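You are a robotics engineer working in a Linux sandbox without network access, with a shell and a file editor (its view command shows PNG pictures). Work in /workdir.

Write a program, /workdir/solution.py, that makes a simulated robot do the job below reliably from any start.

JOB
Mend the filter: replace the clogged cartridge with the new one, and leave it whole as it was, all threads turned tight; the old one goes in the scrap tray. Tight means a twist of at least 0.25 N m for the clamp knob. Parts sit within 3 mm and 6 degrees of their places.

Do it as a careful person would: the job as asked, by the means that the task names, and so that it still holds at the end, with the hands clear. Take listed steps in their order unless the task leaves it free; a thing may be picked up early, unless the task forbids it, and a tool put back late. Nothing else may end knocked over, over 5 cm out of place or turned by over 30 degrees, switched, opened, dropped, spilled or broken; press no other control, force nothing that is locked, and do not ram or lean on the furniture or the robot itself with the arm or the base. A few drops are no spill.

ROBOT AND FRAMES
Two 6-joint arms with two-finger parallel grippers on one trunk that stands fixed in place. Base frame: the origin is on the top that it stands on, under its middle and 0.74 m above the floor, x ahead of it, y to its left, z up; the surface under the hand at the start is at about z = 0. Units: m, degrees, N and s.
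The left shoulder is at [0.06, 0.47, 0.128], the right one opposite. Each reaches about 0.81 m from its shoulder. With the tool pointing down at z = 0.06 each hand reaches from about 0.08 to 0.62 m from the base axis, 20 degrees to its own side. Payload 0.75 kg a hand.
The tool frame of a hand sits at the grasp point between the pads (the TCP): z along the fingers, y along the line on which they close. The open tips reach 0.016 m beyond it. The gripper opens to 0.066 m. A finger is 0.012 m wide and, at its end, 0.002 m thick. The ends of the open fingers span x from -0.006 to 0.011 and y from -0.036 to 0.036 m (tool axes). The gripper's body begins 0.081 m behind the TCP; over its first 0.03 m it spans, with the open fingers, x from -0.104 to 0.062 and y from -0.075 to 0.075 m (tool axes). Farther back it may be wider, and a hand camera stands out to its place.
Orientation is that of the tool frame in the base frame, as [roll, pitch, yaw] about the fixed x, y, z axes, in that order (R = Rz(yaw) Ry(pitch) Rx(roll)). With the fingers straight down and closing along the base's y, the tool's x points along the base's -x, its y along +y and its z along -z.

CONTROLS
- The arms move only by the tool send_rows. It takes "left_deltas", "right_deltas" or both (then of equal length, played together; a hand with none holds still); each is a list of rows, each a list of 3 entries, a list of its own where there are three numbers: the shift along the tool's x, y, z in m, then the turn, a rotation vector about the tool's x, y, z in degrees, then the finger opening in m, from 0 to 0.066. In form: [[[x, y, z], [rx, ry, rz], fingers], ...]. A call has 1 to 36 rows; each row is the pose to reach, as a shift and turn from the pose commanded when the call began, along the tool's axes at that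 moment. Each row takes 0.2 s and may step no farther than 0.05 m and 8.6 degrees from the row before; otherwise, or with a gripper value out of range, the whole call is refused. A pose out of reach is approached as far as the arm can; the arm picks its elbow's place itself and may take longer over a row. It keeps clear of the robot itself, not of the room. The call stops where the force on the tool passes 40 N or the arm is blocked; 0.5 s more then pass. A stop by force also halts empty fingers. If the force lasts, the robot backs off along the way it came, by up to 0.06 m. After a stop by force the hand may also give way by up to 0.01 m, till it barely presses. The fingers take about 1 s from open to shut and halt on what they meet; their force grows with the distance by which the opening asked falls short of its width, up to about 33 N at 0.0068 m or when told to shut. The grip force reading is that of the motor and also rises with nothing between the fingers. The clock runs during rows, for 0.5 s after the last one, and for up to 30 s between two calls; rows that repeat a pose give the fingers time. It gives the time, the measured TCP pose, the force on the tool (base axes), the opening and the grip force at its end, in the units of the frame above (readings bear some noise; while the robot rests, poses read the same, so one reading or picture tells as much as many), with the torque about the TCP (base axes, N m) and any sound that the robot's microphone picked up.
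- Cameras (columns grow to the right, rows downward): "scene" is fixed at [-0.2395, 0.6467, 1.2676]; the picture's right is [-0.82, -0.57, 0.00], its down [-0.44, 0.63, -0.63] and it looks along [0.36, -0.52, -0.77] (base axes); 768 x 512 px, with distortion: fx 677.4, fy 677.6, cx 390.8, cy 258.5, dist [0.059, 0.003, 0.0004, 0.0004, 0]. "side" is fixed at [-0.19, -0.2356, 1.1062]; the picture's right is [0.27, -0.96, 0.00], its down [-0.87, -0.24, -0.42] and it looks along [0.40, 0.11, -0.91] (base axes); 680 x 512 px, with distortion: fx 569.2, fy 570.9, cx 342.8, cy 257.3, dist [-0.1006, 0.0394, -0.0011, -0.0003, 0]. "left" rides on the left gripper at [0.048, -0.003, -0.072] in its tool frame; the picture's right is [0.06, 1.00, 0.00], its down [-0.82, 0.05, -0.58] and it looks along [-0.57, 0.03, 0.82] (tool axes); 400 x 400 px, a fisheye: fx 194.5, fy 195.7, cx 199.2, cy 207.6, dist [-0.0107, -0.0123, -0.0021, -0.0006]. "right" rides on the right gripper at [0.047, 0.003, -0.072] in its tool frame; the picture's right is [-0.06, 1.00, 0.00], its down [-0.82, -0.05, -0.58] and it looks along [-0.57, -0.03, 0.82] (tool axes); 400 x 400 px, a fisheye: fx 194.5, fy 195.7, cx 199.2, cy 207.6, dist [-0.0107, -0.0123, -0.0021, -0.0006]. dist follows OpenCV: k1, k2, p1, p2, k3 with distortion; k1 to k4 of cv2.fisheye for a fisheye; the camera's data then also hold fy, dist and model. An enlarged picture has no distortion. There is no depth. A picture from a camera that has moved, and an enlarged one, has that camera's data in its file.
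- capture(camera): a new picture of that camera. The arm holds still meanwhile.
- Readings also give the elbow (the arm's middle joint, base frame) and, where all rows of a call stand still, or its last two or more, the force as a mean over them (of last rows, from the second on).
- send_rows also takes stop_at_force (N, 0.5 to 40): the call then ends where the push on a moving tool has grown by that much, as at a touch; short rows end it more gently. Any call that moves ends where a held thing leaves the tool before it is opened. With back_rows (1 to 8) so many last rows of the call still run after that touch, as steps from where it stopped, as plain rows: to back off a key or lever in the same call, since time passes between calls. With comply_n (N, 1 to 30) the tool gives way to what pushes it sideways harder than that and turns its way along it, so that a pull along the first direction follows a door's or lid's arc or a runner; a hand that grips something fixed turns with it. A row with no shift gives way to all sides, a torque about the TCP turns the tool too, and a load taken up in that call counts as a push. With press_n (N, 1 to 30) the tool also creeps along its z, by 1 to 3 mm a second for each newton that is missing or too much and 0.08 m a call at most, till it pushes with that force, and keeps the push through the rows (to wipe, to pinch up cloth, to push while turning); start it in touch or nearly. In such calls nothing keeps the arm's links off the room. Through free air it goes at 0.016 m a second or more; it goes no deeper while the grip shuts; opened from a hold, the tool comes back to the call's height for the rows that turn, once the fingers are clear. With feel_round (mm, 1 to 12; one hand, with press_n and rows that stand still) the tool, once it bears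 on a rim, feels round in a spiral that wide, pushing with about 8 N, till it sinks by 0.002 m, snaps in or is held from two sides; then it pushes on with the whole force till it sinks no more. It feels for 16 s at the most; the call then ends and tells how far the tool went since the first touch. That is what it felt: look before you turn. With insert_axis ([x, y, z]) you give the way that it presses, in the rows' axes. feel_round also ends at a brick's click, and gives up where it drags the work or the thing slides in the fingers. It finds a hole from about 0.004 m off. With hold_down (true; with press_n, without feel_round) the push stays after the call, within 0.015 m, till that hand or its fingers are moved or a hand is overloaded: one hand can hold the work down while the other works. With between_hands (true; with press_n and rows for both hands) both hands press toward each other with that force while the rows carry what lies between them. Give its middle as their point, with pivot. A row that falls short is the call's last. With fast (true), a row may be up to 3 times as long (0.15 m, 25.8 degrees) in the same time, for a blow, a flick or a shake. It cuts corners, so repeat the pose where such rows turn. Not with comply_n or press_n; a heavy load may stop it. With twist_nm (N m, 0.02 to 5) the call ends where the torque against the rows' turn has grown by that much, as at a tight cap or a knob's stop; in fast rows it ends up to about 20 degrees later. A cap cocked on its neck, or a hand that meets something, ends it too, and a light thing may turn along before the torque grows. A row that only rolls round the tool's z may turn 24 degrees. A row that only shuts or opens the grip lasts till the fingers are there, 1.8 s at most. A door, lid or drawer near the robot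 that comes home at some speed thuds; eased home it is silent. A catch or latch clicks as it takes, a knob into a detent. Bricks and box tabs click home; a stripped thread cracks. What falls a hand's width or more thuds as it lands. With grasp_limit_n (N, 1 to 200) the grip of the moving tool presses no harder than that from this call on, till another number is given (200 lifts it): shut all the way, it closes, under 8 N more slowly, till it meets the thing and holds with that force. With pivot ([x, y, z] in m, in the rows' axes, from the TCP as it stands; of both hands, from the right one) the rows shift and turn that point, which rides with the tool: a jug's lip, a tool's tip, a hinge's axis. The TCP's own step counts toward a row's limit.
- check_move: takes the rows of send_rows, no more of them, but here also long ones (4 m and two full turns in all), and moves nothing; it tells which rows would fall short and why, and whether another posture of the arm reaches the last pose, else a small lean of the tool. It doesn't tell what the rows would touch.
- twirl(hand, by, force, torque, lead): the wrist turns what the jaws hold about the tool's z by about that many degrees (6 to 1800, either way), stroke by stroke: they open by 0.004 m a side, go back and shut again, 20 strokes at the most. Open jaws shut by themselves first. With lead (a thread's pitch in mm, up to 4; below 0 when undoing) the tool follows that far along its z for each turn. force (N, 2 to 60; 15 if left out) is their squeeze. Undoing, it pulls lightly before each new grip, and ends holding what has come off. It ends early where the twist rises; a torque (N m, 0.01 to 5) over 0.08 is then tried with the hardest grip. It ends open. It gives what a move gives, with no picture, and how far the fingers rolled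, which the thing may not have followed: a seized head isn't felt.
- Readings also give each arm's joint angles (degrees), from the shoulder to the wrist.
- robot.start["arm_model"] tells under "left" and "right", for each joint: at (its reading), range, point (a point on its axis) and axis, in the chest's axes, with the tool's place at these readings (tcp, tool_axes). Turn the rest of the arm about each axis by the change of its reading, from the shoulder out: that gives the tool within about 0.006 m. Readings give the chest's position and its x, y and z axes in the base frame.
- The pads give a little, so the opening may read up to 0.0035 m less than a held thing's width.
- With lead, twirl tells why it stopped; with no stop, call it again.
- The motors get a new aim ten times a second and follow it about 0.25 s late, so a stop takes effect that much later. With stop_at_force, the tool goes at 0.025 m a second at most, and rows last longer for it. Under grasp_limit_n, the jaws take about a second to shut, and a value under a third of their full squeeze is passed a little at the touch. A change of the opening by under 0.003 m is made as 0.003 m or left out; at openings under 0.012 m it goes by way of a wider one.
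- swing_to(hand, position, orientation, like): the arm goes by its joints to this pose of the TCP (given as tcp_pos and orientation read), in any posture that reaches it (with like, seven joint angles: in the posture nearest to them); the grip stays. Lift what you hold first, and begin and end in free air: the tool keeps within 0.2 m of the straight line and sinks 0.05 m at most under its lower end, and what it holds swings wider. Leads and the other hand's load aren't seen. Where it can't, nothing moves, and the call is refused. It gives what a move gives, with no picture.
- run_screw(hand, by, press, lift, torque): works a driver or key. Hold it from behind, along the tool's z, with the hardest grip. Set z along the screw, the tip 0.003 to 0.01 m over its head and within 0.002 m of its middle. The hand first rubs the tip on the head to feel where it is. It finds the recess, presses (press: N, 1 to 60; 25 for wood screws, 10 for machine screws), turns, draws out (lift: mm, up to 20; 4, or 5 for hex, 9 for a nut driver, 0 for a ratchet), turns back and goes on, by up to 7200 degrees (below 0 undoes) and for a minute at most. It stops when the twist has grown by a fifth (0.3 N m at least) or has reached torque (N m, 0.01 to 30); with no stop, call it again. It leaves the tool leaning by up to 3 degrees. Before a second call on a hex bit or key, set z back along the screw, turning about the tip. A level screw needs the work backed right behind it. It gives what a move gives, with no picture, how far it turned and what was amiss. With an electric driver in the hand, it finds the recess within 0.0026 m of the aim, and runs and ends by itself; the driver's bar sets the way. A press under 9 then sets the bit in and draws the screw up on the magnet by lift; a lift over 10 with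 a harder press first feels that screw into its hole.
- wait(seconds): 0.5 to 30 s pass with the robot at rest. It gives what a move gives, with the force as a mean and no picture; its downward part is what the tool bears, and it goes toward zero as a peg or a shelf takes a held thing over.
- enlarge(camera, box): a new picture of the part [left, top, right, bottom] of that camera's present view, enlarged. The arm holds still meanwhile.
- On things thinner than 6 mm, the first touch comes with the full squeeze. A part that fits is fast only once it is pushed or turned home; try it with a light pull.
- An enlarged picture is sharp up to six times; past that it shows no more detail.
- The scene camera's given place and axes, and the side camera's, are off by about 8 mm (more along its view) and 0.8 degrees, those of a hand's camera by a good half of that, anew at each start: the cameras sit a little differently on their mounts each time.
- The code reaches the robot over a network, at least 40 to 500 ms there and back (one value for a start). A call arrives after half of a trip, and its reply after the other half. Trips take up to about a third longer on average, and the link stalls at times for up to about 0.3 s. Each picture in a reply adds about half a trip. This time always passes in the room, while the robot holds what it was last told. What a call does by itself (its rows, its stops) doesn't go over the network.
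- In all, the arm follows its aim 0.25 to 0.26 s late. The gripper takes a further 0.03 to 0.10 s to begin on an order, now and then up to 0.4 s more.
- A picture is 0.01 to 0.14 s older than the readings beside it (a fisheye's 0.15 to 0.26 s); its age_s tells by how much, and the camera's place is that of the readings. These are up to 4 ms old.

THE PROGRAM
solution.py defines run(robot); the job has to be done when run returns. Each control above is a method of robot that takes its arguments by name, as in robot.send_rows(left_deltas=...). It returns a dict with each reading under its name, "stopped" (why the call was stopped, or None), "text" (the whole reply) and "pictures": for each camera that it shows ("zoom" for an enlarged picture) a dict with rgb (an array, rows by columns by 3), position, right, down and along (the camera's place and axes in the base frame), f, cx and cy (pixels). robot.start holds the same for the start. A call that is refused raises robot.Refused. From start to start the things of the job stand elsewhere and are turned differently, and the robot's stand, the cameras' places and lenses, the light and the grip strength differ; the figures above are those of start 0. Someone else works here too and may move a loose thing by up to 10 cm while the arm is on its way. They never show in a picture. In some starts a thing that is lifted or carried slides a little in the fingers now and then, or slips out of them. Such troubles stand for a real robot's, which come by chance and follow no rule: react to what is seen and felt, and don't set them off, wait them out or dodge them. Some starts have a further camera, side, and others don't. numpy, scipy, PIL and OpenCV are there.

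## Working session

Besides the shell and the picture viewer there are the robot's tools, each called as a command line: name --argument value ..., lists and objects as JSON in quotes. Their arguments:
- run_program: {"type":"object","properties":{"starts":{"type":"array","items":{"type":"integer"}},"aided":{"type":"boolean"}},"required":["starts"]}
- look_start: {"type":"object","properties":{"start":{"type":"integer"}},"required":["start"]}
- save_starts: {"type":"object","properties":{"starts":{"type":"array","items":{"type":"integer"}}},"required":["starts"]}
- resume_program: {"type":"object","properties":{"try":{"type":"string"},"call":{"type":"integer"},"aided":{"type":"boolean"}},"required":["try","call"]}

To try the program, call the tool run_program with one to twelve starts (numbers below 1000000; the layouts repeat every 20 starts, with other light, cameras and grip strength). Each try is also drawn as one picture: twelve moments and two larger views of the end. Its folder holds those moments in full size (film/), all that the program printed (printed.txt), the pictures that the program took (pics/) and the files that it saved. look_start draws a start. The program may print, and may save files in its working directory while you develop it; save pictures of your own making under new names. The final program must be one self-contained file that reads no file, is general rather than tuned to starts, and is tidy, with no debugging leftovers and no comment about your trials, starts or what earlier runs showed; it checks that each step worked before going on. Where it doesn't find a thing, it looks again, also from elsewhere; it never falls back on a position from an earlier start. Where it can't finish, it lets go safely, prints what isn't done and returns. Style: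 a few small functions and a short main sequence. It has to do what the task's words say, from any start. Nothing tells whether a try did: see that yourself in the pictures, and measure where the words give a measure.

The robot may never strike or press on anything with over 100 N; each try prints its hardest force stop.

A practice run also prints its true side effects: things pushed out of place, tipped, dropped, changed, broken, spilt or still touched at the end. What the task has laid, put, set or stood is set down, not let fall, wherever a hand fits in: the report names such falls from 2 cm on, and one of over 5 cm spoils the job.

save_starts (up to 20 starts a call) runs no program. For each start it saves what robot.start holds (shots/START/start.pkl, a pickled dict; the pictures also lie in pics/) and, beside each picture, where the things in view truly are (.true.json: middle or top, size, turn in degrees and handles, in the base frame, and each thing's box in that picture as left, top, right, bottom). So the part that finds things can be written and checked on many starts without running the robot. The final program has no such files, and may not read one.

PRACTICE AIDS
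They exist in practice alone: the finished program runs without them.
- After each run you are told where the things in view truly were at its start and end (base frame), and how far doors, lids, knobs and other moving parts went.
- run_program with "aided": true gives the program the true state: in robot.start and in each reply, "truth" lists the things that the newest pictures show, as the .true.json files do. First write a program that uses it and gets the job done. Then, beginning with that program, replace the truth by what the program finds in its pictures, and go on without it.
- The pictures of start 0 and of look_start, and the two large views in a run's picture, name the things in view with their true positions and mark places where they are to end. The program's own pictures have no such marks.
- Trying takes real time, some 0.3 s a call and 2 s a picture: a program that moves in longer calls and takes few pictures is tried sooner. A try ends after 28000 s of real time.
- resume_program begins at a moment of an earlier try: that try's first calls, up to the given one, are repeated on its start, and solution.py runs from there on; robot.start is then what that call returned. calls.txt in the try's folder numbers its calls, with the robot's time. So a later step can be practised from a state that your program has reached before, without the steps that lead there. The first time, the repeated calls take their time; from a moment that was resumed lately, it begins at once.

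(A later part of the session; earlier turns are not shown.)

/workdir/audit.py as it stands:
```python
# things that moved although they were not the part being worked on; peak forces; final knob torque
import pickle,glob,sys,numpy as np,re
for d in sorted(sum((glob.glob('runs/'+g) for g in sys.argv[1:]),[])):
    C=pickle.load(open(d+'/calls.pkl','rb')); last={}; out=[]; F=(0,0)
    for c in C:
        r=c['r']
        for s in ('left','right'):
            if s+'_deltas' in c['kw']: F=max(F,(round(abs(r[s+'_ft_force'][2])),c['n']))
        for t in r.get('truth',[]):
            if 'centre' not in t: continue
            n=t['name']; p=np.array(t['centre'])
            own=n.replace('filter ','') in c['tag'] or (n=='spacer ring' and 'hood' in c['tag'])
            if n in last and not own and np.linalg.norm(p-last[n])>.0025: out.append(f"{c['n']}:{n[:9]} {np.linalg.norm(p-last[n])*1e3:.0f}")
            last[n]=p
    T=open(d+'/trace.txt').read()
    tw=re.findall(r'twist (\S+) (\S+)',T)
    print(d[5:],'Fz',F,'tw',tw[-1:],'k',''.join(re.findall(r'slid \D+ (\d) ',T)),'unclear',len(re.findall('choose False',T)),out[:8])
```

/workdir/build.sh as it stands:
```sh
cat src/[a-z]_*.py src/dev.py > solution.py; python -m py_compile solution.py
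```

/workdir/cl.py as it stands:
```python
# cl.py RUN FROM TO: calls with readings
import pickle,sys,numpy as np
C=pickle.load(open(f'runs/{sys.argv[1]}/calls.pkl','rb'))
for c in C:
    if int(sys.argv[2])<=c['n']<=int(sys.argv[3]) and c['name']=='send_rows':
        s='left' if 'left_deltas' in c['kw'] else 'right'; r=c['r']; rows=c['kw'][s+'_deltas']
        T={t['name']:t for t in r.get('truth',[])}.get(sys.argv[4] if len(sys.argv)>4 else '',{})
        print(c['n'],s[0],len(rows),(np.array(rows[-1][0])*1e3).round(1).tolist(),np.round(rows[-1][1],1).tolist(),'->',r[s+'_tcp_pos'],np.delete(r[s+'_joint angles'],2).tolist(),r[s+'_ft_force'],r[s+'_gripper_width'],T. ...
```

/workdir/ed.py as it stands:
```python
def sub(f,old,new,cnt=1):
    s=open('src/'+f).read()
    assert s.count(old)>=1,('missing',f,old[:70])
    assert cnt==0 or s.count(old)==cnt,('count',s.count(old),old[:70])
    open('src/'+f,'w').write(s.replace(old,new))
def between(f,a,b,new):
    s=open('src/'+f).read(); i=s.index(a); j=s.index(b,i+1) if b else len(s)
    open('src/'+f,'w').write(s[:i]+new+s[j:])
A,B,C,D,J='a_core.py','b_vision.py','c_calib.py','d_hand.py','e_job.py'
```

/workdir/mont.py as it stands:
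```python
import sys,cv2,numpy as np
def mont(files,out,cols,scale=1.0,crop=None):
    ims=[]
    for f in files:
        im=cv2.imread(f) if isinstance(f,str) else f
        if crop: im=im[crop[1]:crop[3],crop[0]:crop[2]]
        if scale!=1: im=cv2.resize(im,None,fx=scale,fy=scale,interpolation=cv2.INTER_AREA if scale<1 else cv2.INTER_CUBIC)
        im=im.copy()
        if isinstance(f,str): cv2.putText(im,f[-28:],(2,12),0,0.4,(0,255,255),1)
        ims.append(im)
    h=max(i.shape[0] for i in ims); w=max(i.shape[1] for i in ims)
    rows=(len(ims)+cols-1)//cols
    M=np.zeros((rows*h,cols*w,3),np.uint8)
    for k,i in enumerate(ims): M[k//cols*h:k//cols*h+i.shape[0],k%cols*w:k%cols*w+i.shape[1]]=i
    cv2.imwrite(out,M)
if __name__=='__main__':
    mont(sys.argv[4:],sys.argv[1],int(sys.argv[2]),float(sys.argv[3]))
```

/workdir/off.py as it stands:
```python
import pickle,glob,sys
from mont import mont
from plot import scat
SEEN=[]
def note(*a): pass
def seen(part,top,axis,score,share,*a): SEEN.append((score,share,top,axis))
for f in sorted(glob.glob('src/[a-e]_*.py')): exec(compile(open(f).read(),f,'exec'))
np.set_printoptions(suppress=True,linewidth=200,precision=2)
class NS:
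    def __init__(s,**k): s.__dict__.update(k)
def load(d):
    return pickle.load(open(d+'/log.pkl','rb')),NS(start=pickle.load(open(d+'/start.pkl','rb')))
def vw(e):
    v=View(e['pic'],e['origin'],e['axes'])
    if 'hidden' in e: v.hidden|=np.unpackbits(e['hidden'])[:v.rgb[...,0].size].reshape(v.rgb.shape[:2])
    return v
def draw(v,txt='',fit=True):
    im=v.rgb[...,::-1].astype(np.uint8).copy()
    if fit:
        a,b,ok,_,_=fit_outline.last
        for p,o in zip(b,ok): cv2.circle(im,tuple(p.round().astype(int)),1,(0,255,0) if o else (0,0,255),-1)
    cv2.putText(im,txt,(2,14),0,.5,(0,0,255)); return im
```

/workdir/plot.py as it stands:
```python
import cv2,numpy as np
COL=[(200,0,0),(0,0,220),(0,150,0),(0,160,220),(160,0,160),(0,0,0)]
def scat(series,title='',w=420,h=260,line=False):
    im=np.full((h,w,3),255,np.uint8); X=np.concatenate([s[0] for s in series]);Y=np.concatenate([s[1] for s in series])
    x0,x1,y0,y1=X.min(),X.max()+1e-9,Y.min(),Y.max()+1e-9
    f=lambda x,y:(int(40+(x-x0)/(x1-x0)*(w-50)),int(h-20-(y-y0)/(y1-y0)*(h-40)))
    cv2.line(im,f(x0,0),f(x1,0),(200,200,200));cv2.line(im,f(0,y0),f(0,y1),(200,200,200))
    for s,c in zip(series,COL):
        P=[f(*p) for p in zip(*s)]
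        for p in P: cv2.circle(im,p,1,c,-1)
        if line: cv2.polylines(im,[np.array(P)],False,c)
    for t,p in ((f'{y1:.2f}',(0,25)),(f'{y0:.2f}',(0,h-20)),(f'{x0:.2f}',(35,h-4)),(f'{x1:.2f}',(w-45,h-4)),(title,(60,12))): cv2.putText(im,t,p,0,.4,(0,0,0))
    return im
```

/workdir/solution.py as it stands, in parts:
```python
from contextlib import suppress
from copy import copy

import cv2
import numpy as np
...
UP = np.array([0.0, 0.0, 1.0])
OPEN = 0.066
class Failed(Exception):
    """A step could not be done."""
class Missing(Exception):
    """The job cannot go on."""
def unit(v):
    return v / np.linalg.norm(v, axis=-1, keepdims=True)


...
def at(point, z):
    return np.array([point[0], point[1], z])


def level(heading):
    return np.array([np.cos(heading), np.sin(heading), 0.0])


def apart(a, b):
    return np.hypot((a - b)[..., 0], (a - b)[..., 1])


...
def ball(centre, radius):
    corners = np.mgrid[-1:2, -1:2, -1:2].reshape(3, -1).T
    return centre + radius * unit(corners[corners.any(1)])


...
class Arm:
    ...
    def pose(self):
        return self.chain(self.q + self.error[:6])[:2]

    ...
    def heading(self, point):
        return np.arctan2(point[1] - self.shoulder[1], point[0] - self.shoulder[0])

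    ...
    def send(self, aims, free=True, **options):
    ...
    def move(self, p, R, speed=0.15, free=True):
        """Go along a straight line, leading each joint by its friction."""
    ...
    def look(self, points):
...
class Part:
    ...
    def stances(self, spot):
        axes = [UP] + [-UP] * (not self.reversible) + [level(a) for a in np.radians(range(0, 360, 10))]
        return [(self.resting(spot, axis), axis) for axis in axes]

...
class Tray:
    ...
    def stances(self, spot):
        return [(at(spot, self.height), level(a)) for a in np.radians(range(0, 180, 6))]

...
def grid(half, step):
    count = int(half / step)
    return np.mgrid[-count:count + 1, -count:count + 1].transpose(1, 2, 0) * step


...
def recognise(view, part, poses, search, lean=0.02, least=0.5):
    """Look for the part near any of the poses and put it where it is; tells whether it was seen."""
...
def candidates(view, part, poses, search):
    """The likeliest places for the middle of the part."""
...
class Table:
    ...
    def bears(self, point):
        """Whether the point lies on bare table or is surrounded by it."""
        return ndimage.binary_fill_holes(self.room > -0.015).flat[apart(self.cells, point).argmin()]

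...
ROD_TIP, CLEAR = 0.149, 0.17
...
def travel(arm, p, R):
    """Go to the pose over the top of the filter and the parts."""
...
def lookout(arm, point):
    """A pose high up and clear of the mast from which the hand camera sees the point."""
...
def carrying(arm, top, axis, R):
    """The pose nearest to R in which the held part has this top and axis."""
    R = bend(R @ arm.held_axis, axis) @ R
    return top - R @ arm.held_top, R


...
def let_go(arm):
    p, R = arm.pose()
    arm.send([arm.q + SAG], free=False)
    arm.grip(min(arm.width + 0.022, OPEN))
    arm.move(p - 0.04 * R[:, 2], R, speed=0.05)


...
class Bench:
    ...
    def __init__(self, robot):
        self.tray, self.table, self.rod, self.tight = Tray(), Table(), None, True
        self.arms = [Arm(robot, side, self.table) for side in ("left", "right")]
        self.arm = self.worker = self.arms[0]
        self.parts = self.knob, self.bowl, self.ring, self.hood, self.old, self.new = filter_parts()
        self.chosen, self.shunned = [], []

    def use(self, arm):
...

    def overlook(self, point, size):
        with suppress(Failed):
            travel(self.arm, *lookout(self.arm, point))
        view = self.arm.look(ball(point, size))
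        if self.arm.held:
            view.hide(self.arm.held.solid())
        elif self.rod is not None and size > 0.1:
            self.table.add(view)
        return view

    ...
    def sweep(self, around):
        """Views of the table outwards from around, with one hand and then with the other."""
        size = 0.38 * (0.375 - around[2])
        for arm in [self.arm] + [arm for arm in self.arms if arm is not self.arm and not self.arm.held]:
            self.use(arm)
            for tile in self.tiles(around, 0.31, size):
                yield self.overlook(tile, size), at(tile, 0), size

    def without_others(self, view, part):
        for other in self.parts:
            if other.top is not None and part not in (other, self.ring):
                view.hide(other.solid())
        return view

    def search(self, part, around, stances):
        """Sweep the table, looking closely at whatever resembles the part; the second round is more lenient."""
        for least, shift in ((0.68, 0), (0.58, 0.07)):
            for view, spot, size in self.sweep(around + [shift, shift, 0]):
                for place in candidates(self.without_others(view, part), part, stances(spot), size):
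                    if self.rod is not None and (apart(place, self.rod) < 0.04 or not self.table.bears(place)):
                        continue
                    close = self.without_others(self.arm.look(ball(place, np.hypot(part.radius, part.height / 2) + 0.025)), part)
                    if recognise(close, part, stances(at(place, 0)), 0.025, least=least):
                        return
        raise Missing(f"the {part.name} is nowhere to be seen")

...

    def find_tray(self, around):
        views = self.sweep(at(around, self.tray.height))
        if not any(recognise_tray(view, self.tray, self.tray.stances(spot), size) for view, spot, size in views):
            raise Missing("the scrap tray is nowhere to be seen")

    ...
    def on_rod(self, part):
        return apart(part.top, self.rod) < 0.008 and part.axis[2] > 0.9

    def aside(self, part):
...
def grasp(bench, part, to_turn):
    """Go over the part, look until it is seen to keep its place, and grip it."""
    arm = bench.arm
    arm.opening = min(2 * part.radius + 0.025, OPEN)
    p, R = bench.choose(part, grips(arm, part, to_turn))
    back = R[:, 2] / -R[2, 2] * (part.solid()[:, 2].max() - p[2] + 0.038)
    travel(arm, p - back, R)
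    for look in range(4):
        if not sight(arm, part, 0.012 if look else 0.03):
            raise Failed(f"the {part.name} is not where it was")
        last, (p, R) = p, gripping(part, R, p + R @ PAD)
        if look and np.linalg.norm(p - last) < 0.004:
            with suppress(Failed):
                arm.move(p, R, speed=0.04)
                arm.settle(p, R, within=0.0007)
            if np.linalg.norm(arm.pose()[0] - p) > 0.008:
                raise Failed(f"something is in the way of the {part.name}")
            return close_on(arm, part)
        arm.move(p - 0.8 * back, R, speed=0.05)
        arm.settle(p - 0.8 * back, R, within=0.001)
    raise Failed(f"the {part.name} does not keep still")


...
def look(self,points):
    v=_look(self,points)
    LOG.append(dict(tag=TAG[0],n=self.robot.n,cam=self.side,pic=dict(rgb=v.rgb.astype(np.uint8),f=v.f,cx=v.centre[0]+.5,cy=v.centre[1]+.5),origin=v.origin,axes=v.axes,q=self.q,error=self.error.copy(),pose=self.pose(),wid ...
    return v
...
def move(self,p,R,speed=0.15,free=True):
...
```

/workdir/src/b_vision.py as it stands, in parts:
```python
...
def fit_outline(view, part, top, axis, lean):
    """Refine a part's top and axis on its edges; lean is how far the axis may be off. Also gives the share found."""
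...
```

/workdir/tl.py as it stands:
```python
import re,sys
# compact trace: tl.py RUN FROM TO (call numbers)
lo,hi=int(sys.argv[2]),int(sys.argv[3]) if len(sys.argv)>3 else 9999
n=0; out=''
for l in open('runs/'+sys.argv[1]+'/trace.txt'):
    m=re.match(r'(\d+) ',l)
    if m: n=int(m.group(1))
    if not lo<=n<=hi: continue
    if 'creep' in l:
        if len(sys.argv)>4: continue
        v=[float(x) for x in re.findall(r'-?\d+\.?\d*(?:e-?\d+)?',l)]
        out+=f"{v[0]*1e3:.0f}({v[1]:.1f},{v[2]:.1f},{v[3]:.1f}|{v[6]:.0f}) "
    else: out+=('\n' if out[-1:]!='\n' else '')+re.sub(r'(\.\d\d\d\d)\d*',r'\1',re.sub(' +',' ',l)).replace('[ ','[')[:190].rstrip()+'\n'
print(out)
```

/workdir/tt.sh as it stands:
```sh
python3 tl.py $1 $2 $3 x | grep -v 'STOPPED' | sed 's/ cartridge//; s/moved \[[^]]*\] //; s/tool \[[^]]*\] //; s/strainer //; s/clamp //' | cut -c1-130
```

```bash
cd /workdir; python audit.py 029_start122 029_start139; sh tt.sh 029_start31 222 245 | head -12; echo; sh tt.sh 029_start123 136 200 | head -14; echo;  sh tt.sh 029_start128 158 170; echo; sh tt.sh 029_start139 296 440 | grep -v "creep" | head -70
```

```text
029_start122 Fz (21, 507) tw [('0.6', '0.15')] k 0000 unclear 0 ['346:clamp kno 14', '529:leaflet 14']
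029_start139 Fz (17, 508) tw [('0.72', '0.155')] k 0000 unclear 2 ['387:filter bo 4', '421:clamp kno 4', '422:clamp kno 4']

223 MISHAP DROP [0.184, 0.151, 0.066] 0
230 #44 saw clogged [0.187 0.158 0.1437] axis [0.27, 0.24, 0.93] 0.84 0.62 T[0.184, 0.151, 0.066] 0
choose True 0.0170 [0.1842 0.1557 0.1344] [-62.1 3.8 103.9 14.5 80. -42.2]
233 #45 saw clogged [0.1942 0.1641 0.1336] axis [0.39, 0.06, 0.92] 0.50 0.61 T[0.184, 0.151, 0.066] 0
236 #46 saw clogged [0.1884 0.1583 0.1091] axis [0.38, 0.06, 0.92] 0.42 0.58 T[0.184, 0.151, 0.066] 0
236 MISHAP the clogged is not where it was
241 #47 saw clogged [0.1868 0.1569 0.1089] axis [-0.0, 0.0, 1.0] 0.83 0.77 T[0.184, 0.151, 0.066] 0
choose True 0.0182 [0.1868 0.1569 0.0989] [-67.3 1.5 113.2 4.7 64.9 -28.8]
244 #48 saw clogged [0.1867 0.1584 0.1053] axis [0.0, 0.01, 1.0] 0.74 0.83 T[0.184, 0.151, 0.066] 0



136 SOUND heard thud
136 MISHAP DROP [-0.68, -0.126, -0.701] 92
141 #37 saw knob [0.2878 0.1593 0.1144] axis [0.0, -0.0, 1.0] 0.00 0.45 T[-3.283, 0.855, -0.721] 90
188 #59 saw knob [0.3347 0.0104 0.0626] axis [-0.02, -0.01, 1.0] 0.51 0.66 T[-3.283, 0.855, -0.721] 90



159 MISHAP DROP [0.335, 0.096, 0.105] 12
164 #43 saw bowl [0.3272 0.0897 0.1251] axis [-0.01, -0.01, 1.0] 0.57 0.48 T[0.335, 0.096, 0.105] 12



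296 MISHAP DROP [0.18, -0.044, 0.02] 90
304 #59 saw new [0.1633 -0.0134 0.0192] axis [-0.35, 0.94, 0.0] 0.84 0.70 T[0.18, -0.044, 0.02] 90
choose True 0.0011 [0.1687 -0.0224 0.0324] [64. 30.6 88.1 32.9 68. 55.1]
307 #60 saw new [0.1634 -0.0129 0.0208] axis [-0.35, 0.94, -0.0] 0.90 0.80 T[0.18, -0.044, 0.02] 90
309 #61 saw new [0.1631 -0.0122 0.0202] axis [-0.35, 0.94, 0.02] 0.86 0.82 T[0.18, -0.044, 0.02] 90
312 close new 0.0371
choose True 0.0184 [0.3386 -0.2528 0.0266] [36.8 3.1 129.5 4.9 29. 24.8]
317 #62 saw new [0.3496 -0.2399 0.0574] axis [0.49, 0.87, 0.03] 0.64 0.58 T[0.335, -0.271, 0.059] 93
317 MISHAP the new does not sit right in the fingers
choose True 0.0175 [0.3536 -0.2733 0.0272] [35.1 2.6 130.3 -4. 27.8 -42.7]
344 #64 saw new [0.3661 -0.2565 0.0171] axis [1.0, -0.01, -0.01] 0.86 0.68 T[0.336, -0.253, 0.02] 90
choose True 0.0140 [0.3349 -0.2562 0.0188] [27.7 32. 93. 19.3 89. -23.8]
347 #65 saw new [0.3667 -0.2561 0.0165] axis [1.0, -0.01, -0.02] 0.80 0.77 T[0.336, -0.253, 0.02] 90
351 #66 saw new [0.3663 -0.2559 0.0172] axis [1.0, -0.01, -0.02] 0.78 0.82 T[0.336, -0.253, 0.02] 90
355 close new 0.0365
choose True 0.0105 [0.3292 -0.2742 0.0403] [26. 36.6 86.9 18.9 104.5 161.6]
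360 #67 saw new [0.3291 -0.2751 0.1121] axis [0.02, -0.01, 1.0] 0.78 0.84 T[0.332, -0.272, 0.079] 179
367 down new [-0.2 -0.1 -2.1]
choose True 0.0198 [0.3281 -0.2748 0.062 ] [35.8 3.4 118.3 1.8 56.8 -1.2]
376 #68 saw new [0.3269 -0.2755 0.072 ] axis [0.01, -0.01, 1.0] 0.88 0.93 T[0.332, -0.272, 0.037] 178
378 #69 saw new [0.327 -0.2755 0.072 ] axis [0.01, -0.01, 1.0] 0.87 0.98 T[0.332, -0.272, 0.037] 178
381 close new 0.0368
386 SOUND heard thud
386 MISHAP the new slipped from the fingers
391 #70 saw new [0.1175 -0.0957 0.1265] axis [-0.0, 0.01, 1.0] 0.00 0.39 T[0.211, -0.138, 0.019] 90
394 #72 saw new [0.2019 -0.1051 0.0182] axis [-0.13, 0.99, 0.01] 0.82 0.70 T[0.211, -0.138, 0.019] 90
choose False -0.0028 [0.2075 -0.1618 0.0317] [80.5 6. 128.9 -41.5 44. -16.6]
397 #73 saw new [0.2016 -0.1054 0.0192] axis [-0.12, 0.99, -0.01] 0.82 0.74 T[0.211, -0.138, 0.019] 90
401 #74 saw new [0.2018 -0.1055 0.0192] axis [-0.12, 0.99, -0.01] 0.78 0.80 T[0.211, -0.138, 0.019] 90
402 MISHAP something is in the way of the new
410 #76 saw new [0.2108 -0.1764 0.0183] axis [0.13, -0.99, -0.0] 0.83 0.75 T[0.211, -0.138, 0.019] 90
choose False -0.0024 [0.2047 -0.1379 0.0258] [73.8 9.7 119.7 -17.8 45. 8.9]
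413 #77 saw new [0.2108 -0.1762 0.0183] axis [0.13, -0.99, -0.01] 0.80 0.77 T[0.211, -0.138, 0.019] 90
415 #78 saw new [0.2111 -0.1763 0.018 ] axis [0.13, -0.99, -0.01] 0.75 0.86 T[0.211, -0.138, 0.019] 90
421 close new 0.0374
choose True 0.0189 [0.3329 -0.2729 0.0268] [38. 7.9 120.6 -3.5 49.3 16.2]
426 #79 saw new [0.3118 -0.3093 0.0585] axis [-0.53, -0.85, 0.02] 0.83 0.92 T[0.335, -0.276, 0.06] 91
432 down new [0.9 1.6 -2.4]
choose True 0.0096 [0.3291 -0.2811 0.0202] [21.7 -0.7 147.3 93.6 21.2 -59.7]
```

```bash
cd /workdir && sh tt.sh 029_start123 200 330 | grep "saw knob" | head; sh tt.sh 029_start123 470 600 | grep "saw knob" | head -24;  sh tt.sh 029_start122 474 560 | grep -v creep; python - <<'EOF'
from off import *
L,_=load('runs/029_start128'); L2,_=load('runs/029_start123');L3,_=load('runs/029_start31'); L4,_=load('runs/029_start122')
es=[L[43],L3[44],L3[45]]+[e for e in L2 if 200<e['n']<330 and any(f['name']=='clamp knob' for f in e.get('fits',[]))][-1:]+[e for e in L4 if 474<e['n']<545 and 'fits' in e][-8:]
ims=[]
for e in es:
    fit_outline.last=e['fits'][-1]['fit']; ims.append(cv2.resize(draw(vw(e),str(e['n'])),(330,330)))
while len(ims)<12: ims.append(ims[0]*0)
cv2.imwrite('v/a.png',np.vstack([np.hstack(ims[i:i+4]) for i in (0,4,8)]))
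EOF
```

```text
217 #74 saw knob [0.3246 0.0108 0.0646] axis [-0.67, 0.74, 0.02] 0.51 0.50 T[-3.283, 0.855, -0.721] 90
226 #79 saw knob [0.3401 0.0173 0.0512] axis [-0.06, -0.04, 1.0] 0.63 0.59 T[-3.283, 0.855, -0.721] 90
253 #92 saw knob [0.428 0.1737 0.016 ] axis [-1.0, 0.09, 0.0] 0.55 0.50 T[-3.283, 0.855, -0.721] 90
260 #96 saw knob [0.4147 -0.0367 0.0302] axis [0.0, 0.03, 1.0] 0.70 0.65 T[-3.283, 0.855, -0.721] 90
502 #124 saw knob [0.4164 -0.0105 0.0277] axis [-0.11, -0.0, 0.99] 0.54 0.38 T[-3.283, 0.855, -0.721] 90
504 #125 saw knob [0.4161 -0.008 0.0237] axis [-0.09, -0.02, 1.0] 0.53 0.39 T[-3.283, 0.855, -0.721] 90
506 #126 saw knob [0.4282 -0.0087 0.0028] axis [0.02, 0.22, 0.98] 0.54 0.45 T[-3.283, 0.855, -0.721] 90
508 #127 saw knob [0.4082 -0.0082 0.0419] axis [0.09, 0.08, 0.99] 0.33 0.46 T[-3.283, 0.855, -0.721] 90
510 #128 saw knob [0.4412 -0.005 0.0076] axis [-0.01, 0.05, 1.0] 0.62 0.43 T[-3.283, 0.855, -0.721] 90
512 #129 saw knob [0.4039 0.0111 0.0154] axis [0.06, -0.07, 1.0] 0.26 0.37 T[-3.283, 0.855, -0.721] 90
514 #130 saw knob [0.417 -0.0053 0.011 ] axis [-0.05, 0.12, 0.99] 0.56 0.38 T[-3.283, 0.855, -0.721] 90
516 #131 saw knob [0.4329 0.0055 0.0014] axis [0.05, -0.01, 1.0] 0.52 0.41 T[-3.283, 0.855, -0.721] 90
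518 #132 saw knob [0.4115 -0.0065 0.0213] axis [0.02, 0.2, 0.98] 0.34 0.36 T[-3.283, 0.855, -0.721] 90
520 #133 saw knob [0.4127 -0.0099 0.035 ] axis [-0.14, -0.02, 0.99] 0.56 0.42 T[-3.283, 0.855, -0.721] 90
532 #138 saw knob [0.4871 0.2709 -0.0073] axis [-0.76, 0.65, -0.03] 0.53 0.43 T[-3.283, 0.855, -0.721] 90
556 #150 saw knob [0.4146 -0.0413 0.0258] axis [-0.05, -0.01, 1.0] 0.71 0.63 T[-3.283, 0.855, -0.721] 90
563 #153 saw knob [0.416 -0.0119 0.0356] axis [-0.15, -0.02, 0.99] 0.52 0.41 T[-3.283, 0.855, -0.721] 90
565 #154 saw knob [0.4153 -0.0104 0.0314] axis [-0.12, -0.05, 0.99] 0.49 0.40 T[-3.283, 0.855, -0.721] 90
567 #155 saw knob [0.4261 -0.0097 0.0103] axis [-0.09, 0.29, 0.95] 0.52 0.45 T[-3.283, 0.855, -0.721] 90
569 #156 saw knob [0.4087 -0.0003 0.0312] axis [0.1, 0.04, 0.99] 0.37 0.40 T[-3.283, 0.855, -0.721] 90
571 #157 saw knob [0.4452 -0.0034 0.0007] axis [-0.05, 0.04, 1.0] 0.61 0.44 T[-3.283, 0.855, -0.721] 90
573 #158 saw knob [0.4037 0.0042 0.025 ] axis [-0.0, -0.1, 1.0] 0.18 0.35 T[-3.283, 0.855, -0.721] 90
575 #159 saw knob [0.4128 -0.0129 0.0353] axis [-0.11, -0.04, 0.99] 0.33 0.37 T[-3.283, 0.855, -0.721] 90
577 #160 saw knob [0.4136 -0.0088 0.0385] axis [-0.1, 0.14, 0.98] 0.50 0.40 T[-3.283, 0.855, -0.721] 90
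579 #161 saw knob [0.4115 -0.0069 0.0231] axis [-0.03, 0.09, 1.0] 0.26 0.37 T[-3.283, 0.855, -0.721] 90
581 #162 saw knob [0.414 -0.0078 0.0312] axis [-0.13, -0.06, 0.99] 0.52 0.40 T[-3.283, 0.855, -0.721] 90
593 #167 saw knob [0.488 0.2748 -0.01 ] axis [-0.77, 0.64, -0.02] 0.47 0.42 T[-3.283, 0.855, -0.721] 90

474 MISHAP DROP [0.328, 0.297, 0.087] 12
482 #80 saw knob [0.2908 0.3749 -0.0009] axis [-0.01, -0.01, -1.0] 0.91 0.67 T[0.328, 0.297, 0.087] 12
choose True 0.0085 [0.2898 0.3743 0.0178] [-60.4 7.1 149. -63.1 58.4 156.5]
486 #81 saw knob [0.2919 0.3758 -0.0022] axis [-0.04, -0.03, -1.0] 0.77 0.69 T[0.328, 0.297, 0.087] 12
493 #82 saw knob [0.2913 0.3747 -0.0018] axis [-0.03, -0.04, -1.0] 0.75 0.77 T[0.328, 0.297, 0.087] 12
507 close knob 0.0365
choose True 0.0138 [0.2562 0.2897 0.0209] [-66. -6.1 152.9 -65.6 36. -51.3]
513 #83 saw knob [0.2742 0.2896 0.0602] axis [0.99, -0.02, -0.11] 0.69 0.83 T[0.262, 0.287, 0.059] 93
517 down knob [1.6 -0.2 1.7]
choose True 0.0082 [0.2671 0.2892 0.0238] [-26.6 28.4 106.9 22. 93. -158.1]
526 #84 saw knob [0.2779 0.2884 0.0182] axis [1.0, -0.04, -0.0] 0.27 0.81 T[0.265, 0.286, 0.019] 90
526 MISHAP the knob is not where it was
535 #86 saw knob [0.2765 0.2889 0.0283] axis [1.0, -0.02, -0.04] 0.84 0.75 T[0.265, 0.286, 0.019] 90
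choose True 0.0005 [0.2678 0.2891 0.0336] [-26.6 27.1 106.6 22.1 94.4 -157.5]
539 #87 saw knob [0.2513 0.2891 0.0145] axis [1.0, -0.05, -0.06] 0.43 0.34 T[0.265, 0.286, 0.019] 90
539 MISHAP the knob is not where it was
548 #89 saw knob [0.2764 0.2893 0.0284] axis [1.0, -0.02, -0.04] 0.81 0.75 T[0.265, 0.286, 0.019] 90
choose True 0.0175 [0.2694 0.2894 0.0329] [-40.5 -1.9 132.9 2.3 49.6 43.8]
551 #90 saw knob [0.2786 0.2887 0.0167] axis [1.0, -0.01, -0.02] 0.82 0.70 T[0.265, 0.286, 0.019] 90
553 #91 saw knob [0.2787 0.2885 0.017 ] axis [1.0, -0.01, -0.02] 0.79 0.72 T[0.265, 0.286, 0.019] 90
555 close knob 0.0351
choose True 0.0128 [0.312 0.2898 0.0226] [-36.6 6.4 124.6 -0.4 52.3 -137.1]
560 #92 saw knob [0.3038 0.2913 0.0599] axis [-1.0, 0.0, -0.0] 0.82 0.71 T[0.311, 0.288, 0.061] 89
```

View /workdir/v/a.png

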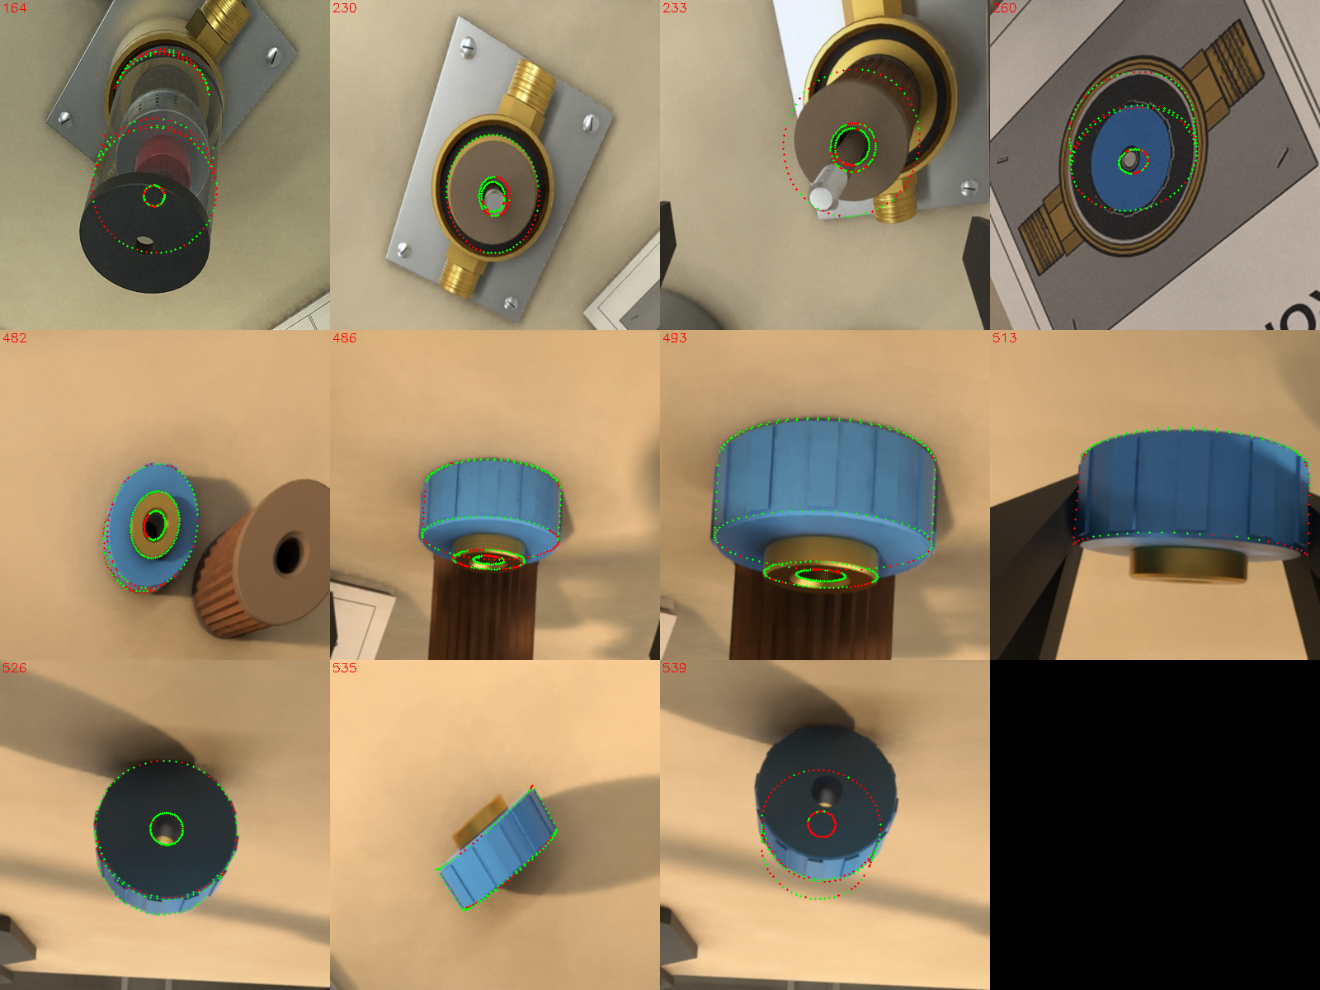

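```bash
cd /workdir && python near.py 029_start122; python cl.py 029_start122 517 529 | cut -c1-150; python - <<'EOF'
from ed import *
sub(J,'''    def overlook(self, point, size):
        with suppress(Failed):
            travel(self.arm, *lookout(self.arm, point))
''','''    def overlook(self, point, size, short=0.0):
        """A view of what is within size of the point, from above it or a little short of it."""
        with suppress(Failed):
            travel(self.arm, *lookout(self.arm, point - short * level(self.arm.heading(point))))
''')
between(J,"    def search(self, part, around, stances):","    def find_tray(",'''    def unlikely(self, place):
        """Whether the place is off the free table, or has twice proved empty."""
        return self.rod is not None and (apart(place, self.rod) < 0.04 or not self.table.bears(place)
                                         or sum(apart(place, other) < 0.02 for other in self.doubted) > 1)

    def search(self, part, around, stances):
        """Sweep the table, looking closely at whatever resembles the part; the second round is more lenient."""
        for least, shift in ((0.68, 0), (0.58, 0.07)):
            for view, spot, size in self.sweep(around + [shift, shift, 0]):
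                for place in filterfalse(self.unlikely, candidates(self.without_others(view, part), part, stances(spot), size)):
                    close = self.without_others(self.arm.look(ball(place, np.hypot(part.radius, part.height / 2) + 0.025)), part)
                    if recognise(close, part, stances(at(place, 0)), 0.025, least=least):
                        self.doubted.append(place)
                        return
            self.doubted.clear()
        raise Missing(f"the {part.name} is nowhere to be seen")

    def find(self, part, around):
        """Find a part that has fallen or been moved: on the rod, hanging on its tip, or on the table."""
        if apart(around, self.rod) < 0.1:
            poses = [(at(self.rod, part.seat), UP)]
            if part in (self.bowl, self.hood):
                poses += [(self.rod + at(lean, 0.07) * 0.07, unit(at(lean, 1))) for lean in grid(0.2, 0.1).reshape(-1, 2)]
            view = self.overlook(at(self.rod, part.seat), 0.07, short=0.07)
            if recognise(view, part, poses, 0.028 if part in (self.knob, self.ring) else 0.012, least=0.6):
                return
        on_hood = lambda spot: [(at(spot, self.hood.height + part.height), UP)] * (part is self.ring)
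        self.search(part, at(around, 0.02), lambda spot: part.stances(spot) + on_hood(spot))

''')
sub(A,"from copy import copy\n","from copy import copy\nfrom itertools import filterfalse\n")
sub(J,"        self.chosen, self.shunned = [], []\n","        self.chosen, self.shunned, self.doubted = [], [], []\n")
sub(J,'''        if look and np.linalg.norm(p - last) < 0.004:
''','''        if look and np.linalg.norm(p - last) < 0.004:
            bench.doubted.clear()
''')
sub(J,"        return apart(part.top, self.rod) < 0.008 and part.axis[2] > 0.9\n","        return apart(part.middle, self.rod) < 0.6 * part.radius and part.axis[2] > 0.9\n")
sub(J,'''        p, R = arm.pose()
        free = p + (CLEAR''','''        p, R = arm.pose()
        if part.foot[2] < ROD_TIP < part.top[2] and part is not bench.knob:
            p, R = carrying(arm, at(bench.rod, part.top[2]), UP, R)
        free = p + (CLEAR''')
EOF
cat > hang.py <<'EOF'

# ---- test harness: let the held part fall just above the rod's tip, a little off its axis
_pick=pick; HG=dict(todo=list(PLAN),rng=None)
def pick(bench,part,to_turn=False):
    was=bench.on_rod(part); _pick(bench,part,to_turn); arm=bench.arm
    HG['rng']=HG['rng'] or np.random.default_rng(int(abs(bench.rod[0])*1e8)); g=HG['rng']
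    if was and part.name in HG['todo']:
        HG['todo'].remove(part.name); p,R=arm.pose()
        if part is bench.bowl: arm.move(p-g.uniform(.04,.11)*UP,R,.04); p=arm.pose()[0]
        else: p=p-g.uniform(0,.018)*UP
        arm.move(p+level(g.uniform(0,6.3))*(.004 if part is bench.bowl else g.uniform(.002,.012)),R,.04)
        arm.opening=OPEN; arm.held=None; arm.send([arm.aim]*6); t=TRUTH.get({'bowl':'filter bowl'}.get(part.name,part.name),{})
        raise Failed(f"DROP {t.get('centre')} {t.get('tilt')}")
EOF
sh build.sh; echo "PLAN=['bowl','strainer hood','clogged cartridge']" >> solution.py; cat hang.py >> solution.py
```

```text
029_start122 0 #525 on clamp knob [0.33, 0.29, 0.09]
517 l 2 [-1.9, -0.2, 2.1] [0.0, 0.0, 0.1] -> [0.2596, 0.2955, 0.0182] [69.9, -2.4, 154.6, -77.5, 41.0, -35.7] [1.3, 1.3, 9.7] 0.0363     
518 l 1 [6.7, 4.1, -1.1] [-0.4, 1.0, -0.8] -> [0.2596, 0.2951, 0.0183] [70.0, -2.4, 154.5, -77.6, 40.9, -35.7] [-2.0, 0.9, 0.1] 0.0363     
519 l 1 [0.0, 0.0, 0.0] [0.0, 0.0, 0.0] -> [0.2604, 0.2944, 0.0187] [70.0, -2.4, 154.5, -78.0, 41.0, -35.4] [-2.1, 2.6, 2.3] 0.0584     
520 l 9 [-0.2, 4.0, -43.7] [-0.9, -0.6, -0.0] -> [0.2316, 0.2938, 0.0475] [78.3, -11.4, 154.3, -63.3, 47.9, -45.8] [1.8, 1.3, -5.5] 0.0584     
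521 l 7 [27.9, 3.6, -29.6] [0.0, -0.4, -0.4] -> [0.2299, 0.2914, 0.0873] [78.4, -20.3, 150.7, -54.3, 53.7, -59.5] [-1.7, -0.7, -6.4] 0.0634     
522 l 14 [74.9, 10.0, -87.0] [-0.5, -0.9, 1.0] -> [0.2273, 0.292, 0.2016] [78.5, -33.6, 134.9, -42.3, 72.8, -85.1] [-2.6, -0.1, -5.3] 0.0634     
523 l 36 [54.0, 11.9, 49.2] [22.7, -62.6, 2.8] -> [0.3001, 0.2833, 0.2041] [36.1, 7.4, 89.5, 2.8, 110.3, -135.7] [-8.7, 4.7, -3.5] 0.0634     
524 l 15 [27.4, 1.1, -12.9] [-14.3, -22.2, 13.2] -> [0.3309, 0.284, 0.2054] [23.0, 18.5, 80.6, 22.3, 120.7, -151.6] [-9.6, 3.6, -3.5] 0.0634     
525 l 7 [86.6, -5.3, 96.8] [2.7, -8.0, -3.7] -> [0.3273, 0.2833, 0.0791] [23.2, 31.1, 89.8, 20.3, 108.0, -155.9] [2.1, 0.2, 3.0] 0.0634     
527 l 1 [-1.2, 0.1, -3.8] [-0.4, 0.6, -0.1] -> [0.3272, 0.2833, 0.0791] [23.2, 31.1, 89.7, 20.3, 108.0, -155.9] [-3.9, 2.0, -0.3] 0.0634     
528 l 1 [0.0, 0.0, 0.0] [0.0, 0.0, 0.0] -> [0.3272, 0.2833, 0.0791] [23.2, 31.1, 89.7, 20.3, 108.0, -155.9] [-3.9, 2.5, -0.3] 0.0634     
529 l 6 [2.2, -0.3, -41.0] [-0.0, 0.0, -0.2] -> [0.3583, 0.2821, 0.103] [22.0, 34.2, 79.2, 20.3, 115.7, -154.5] [-10.9, 3.4, -0.6] 0.0634     
```

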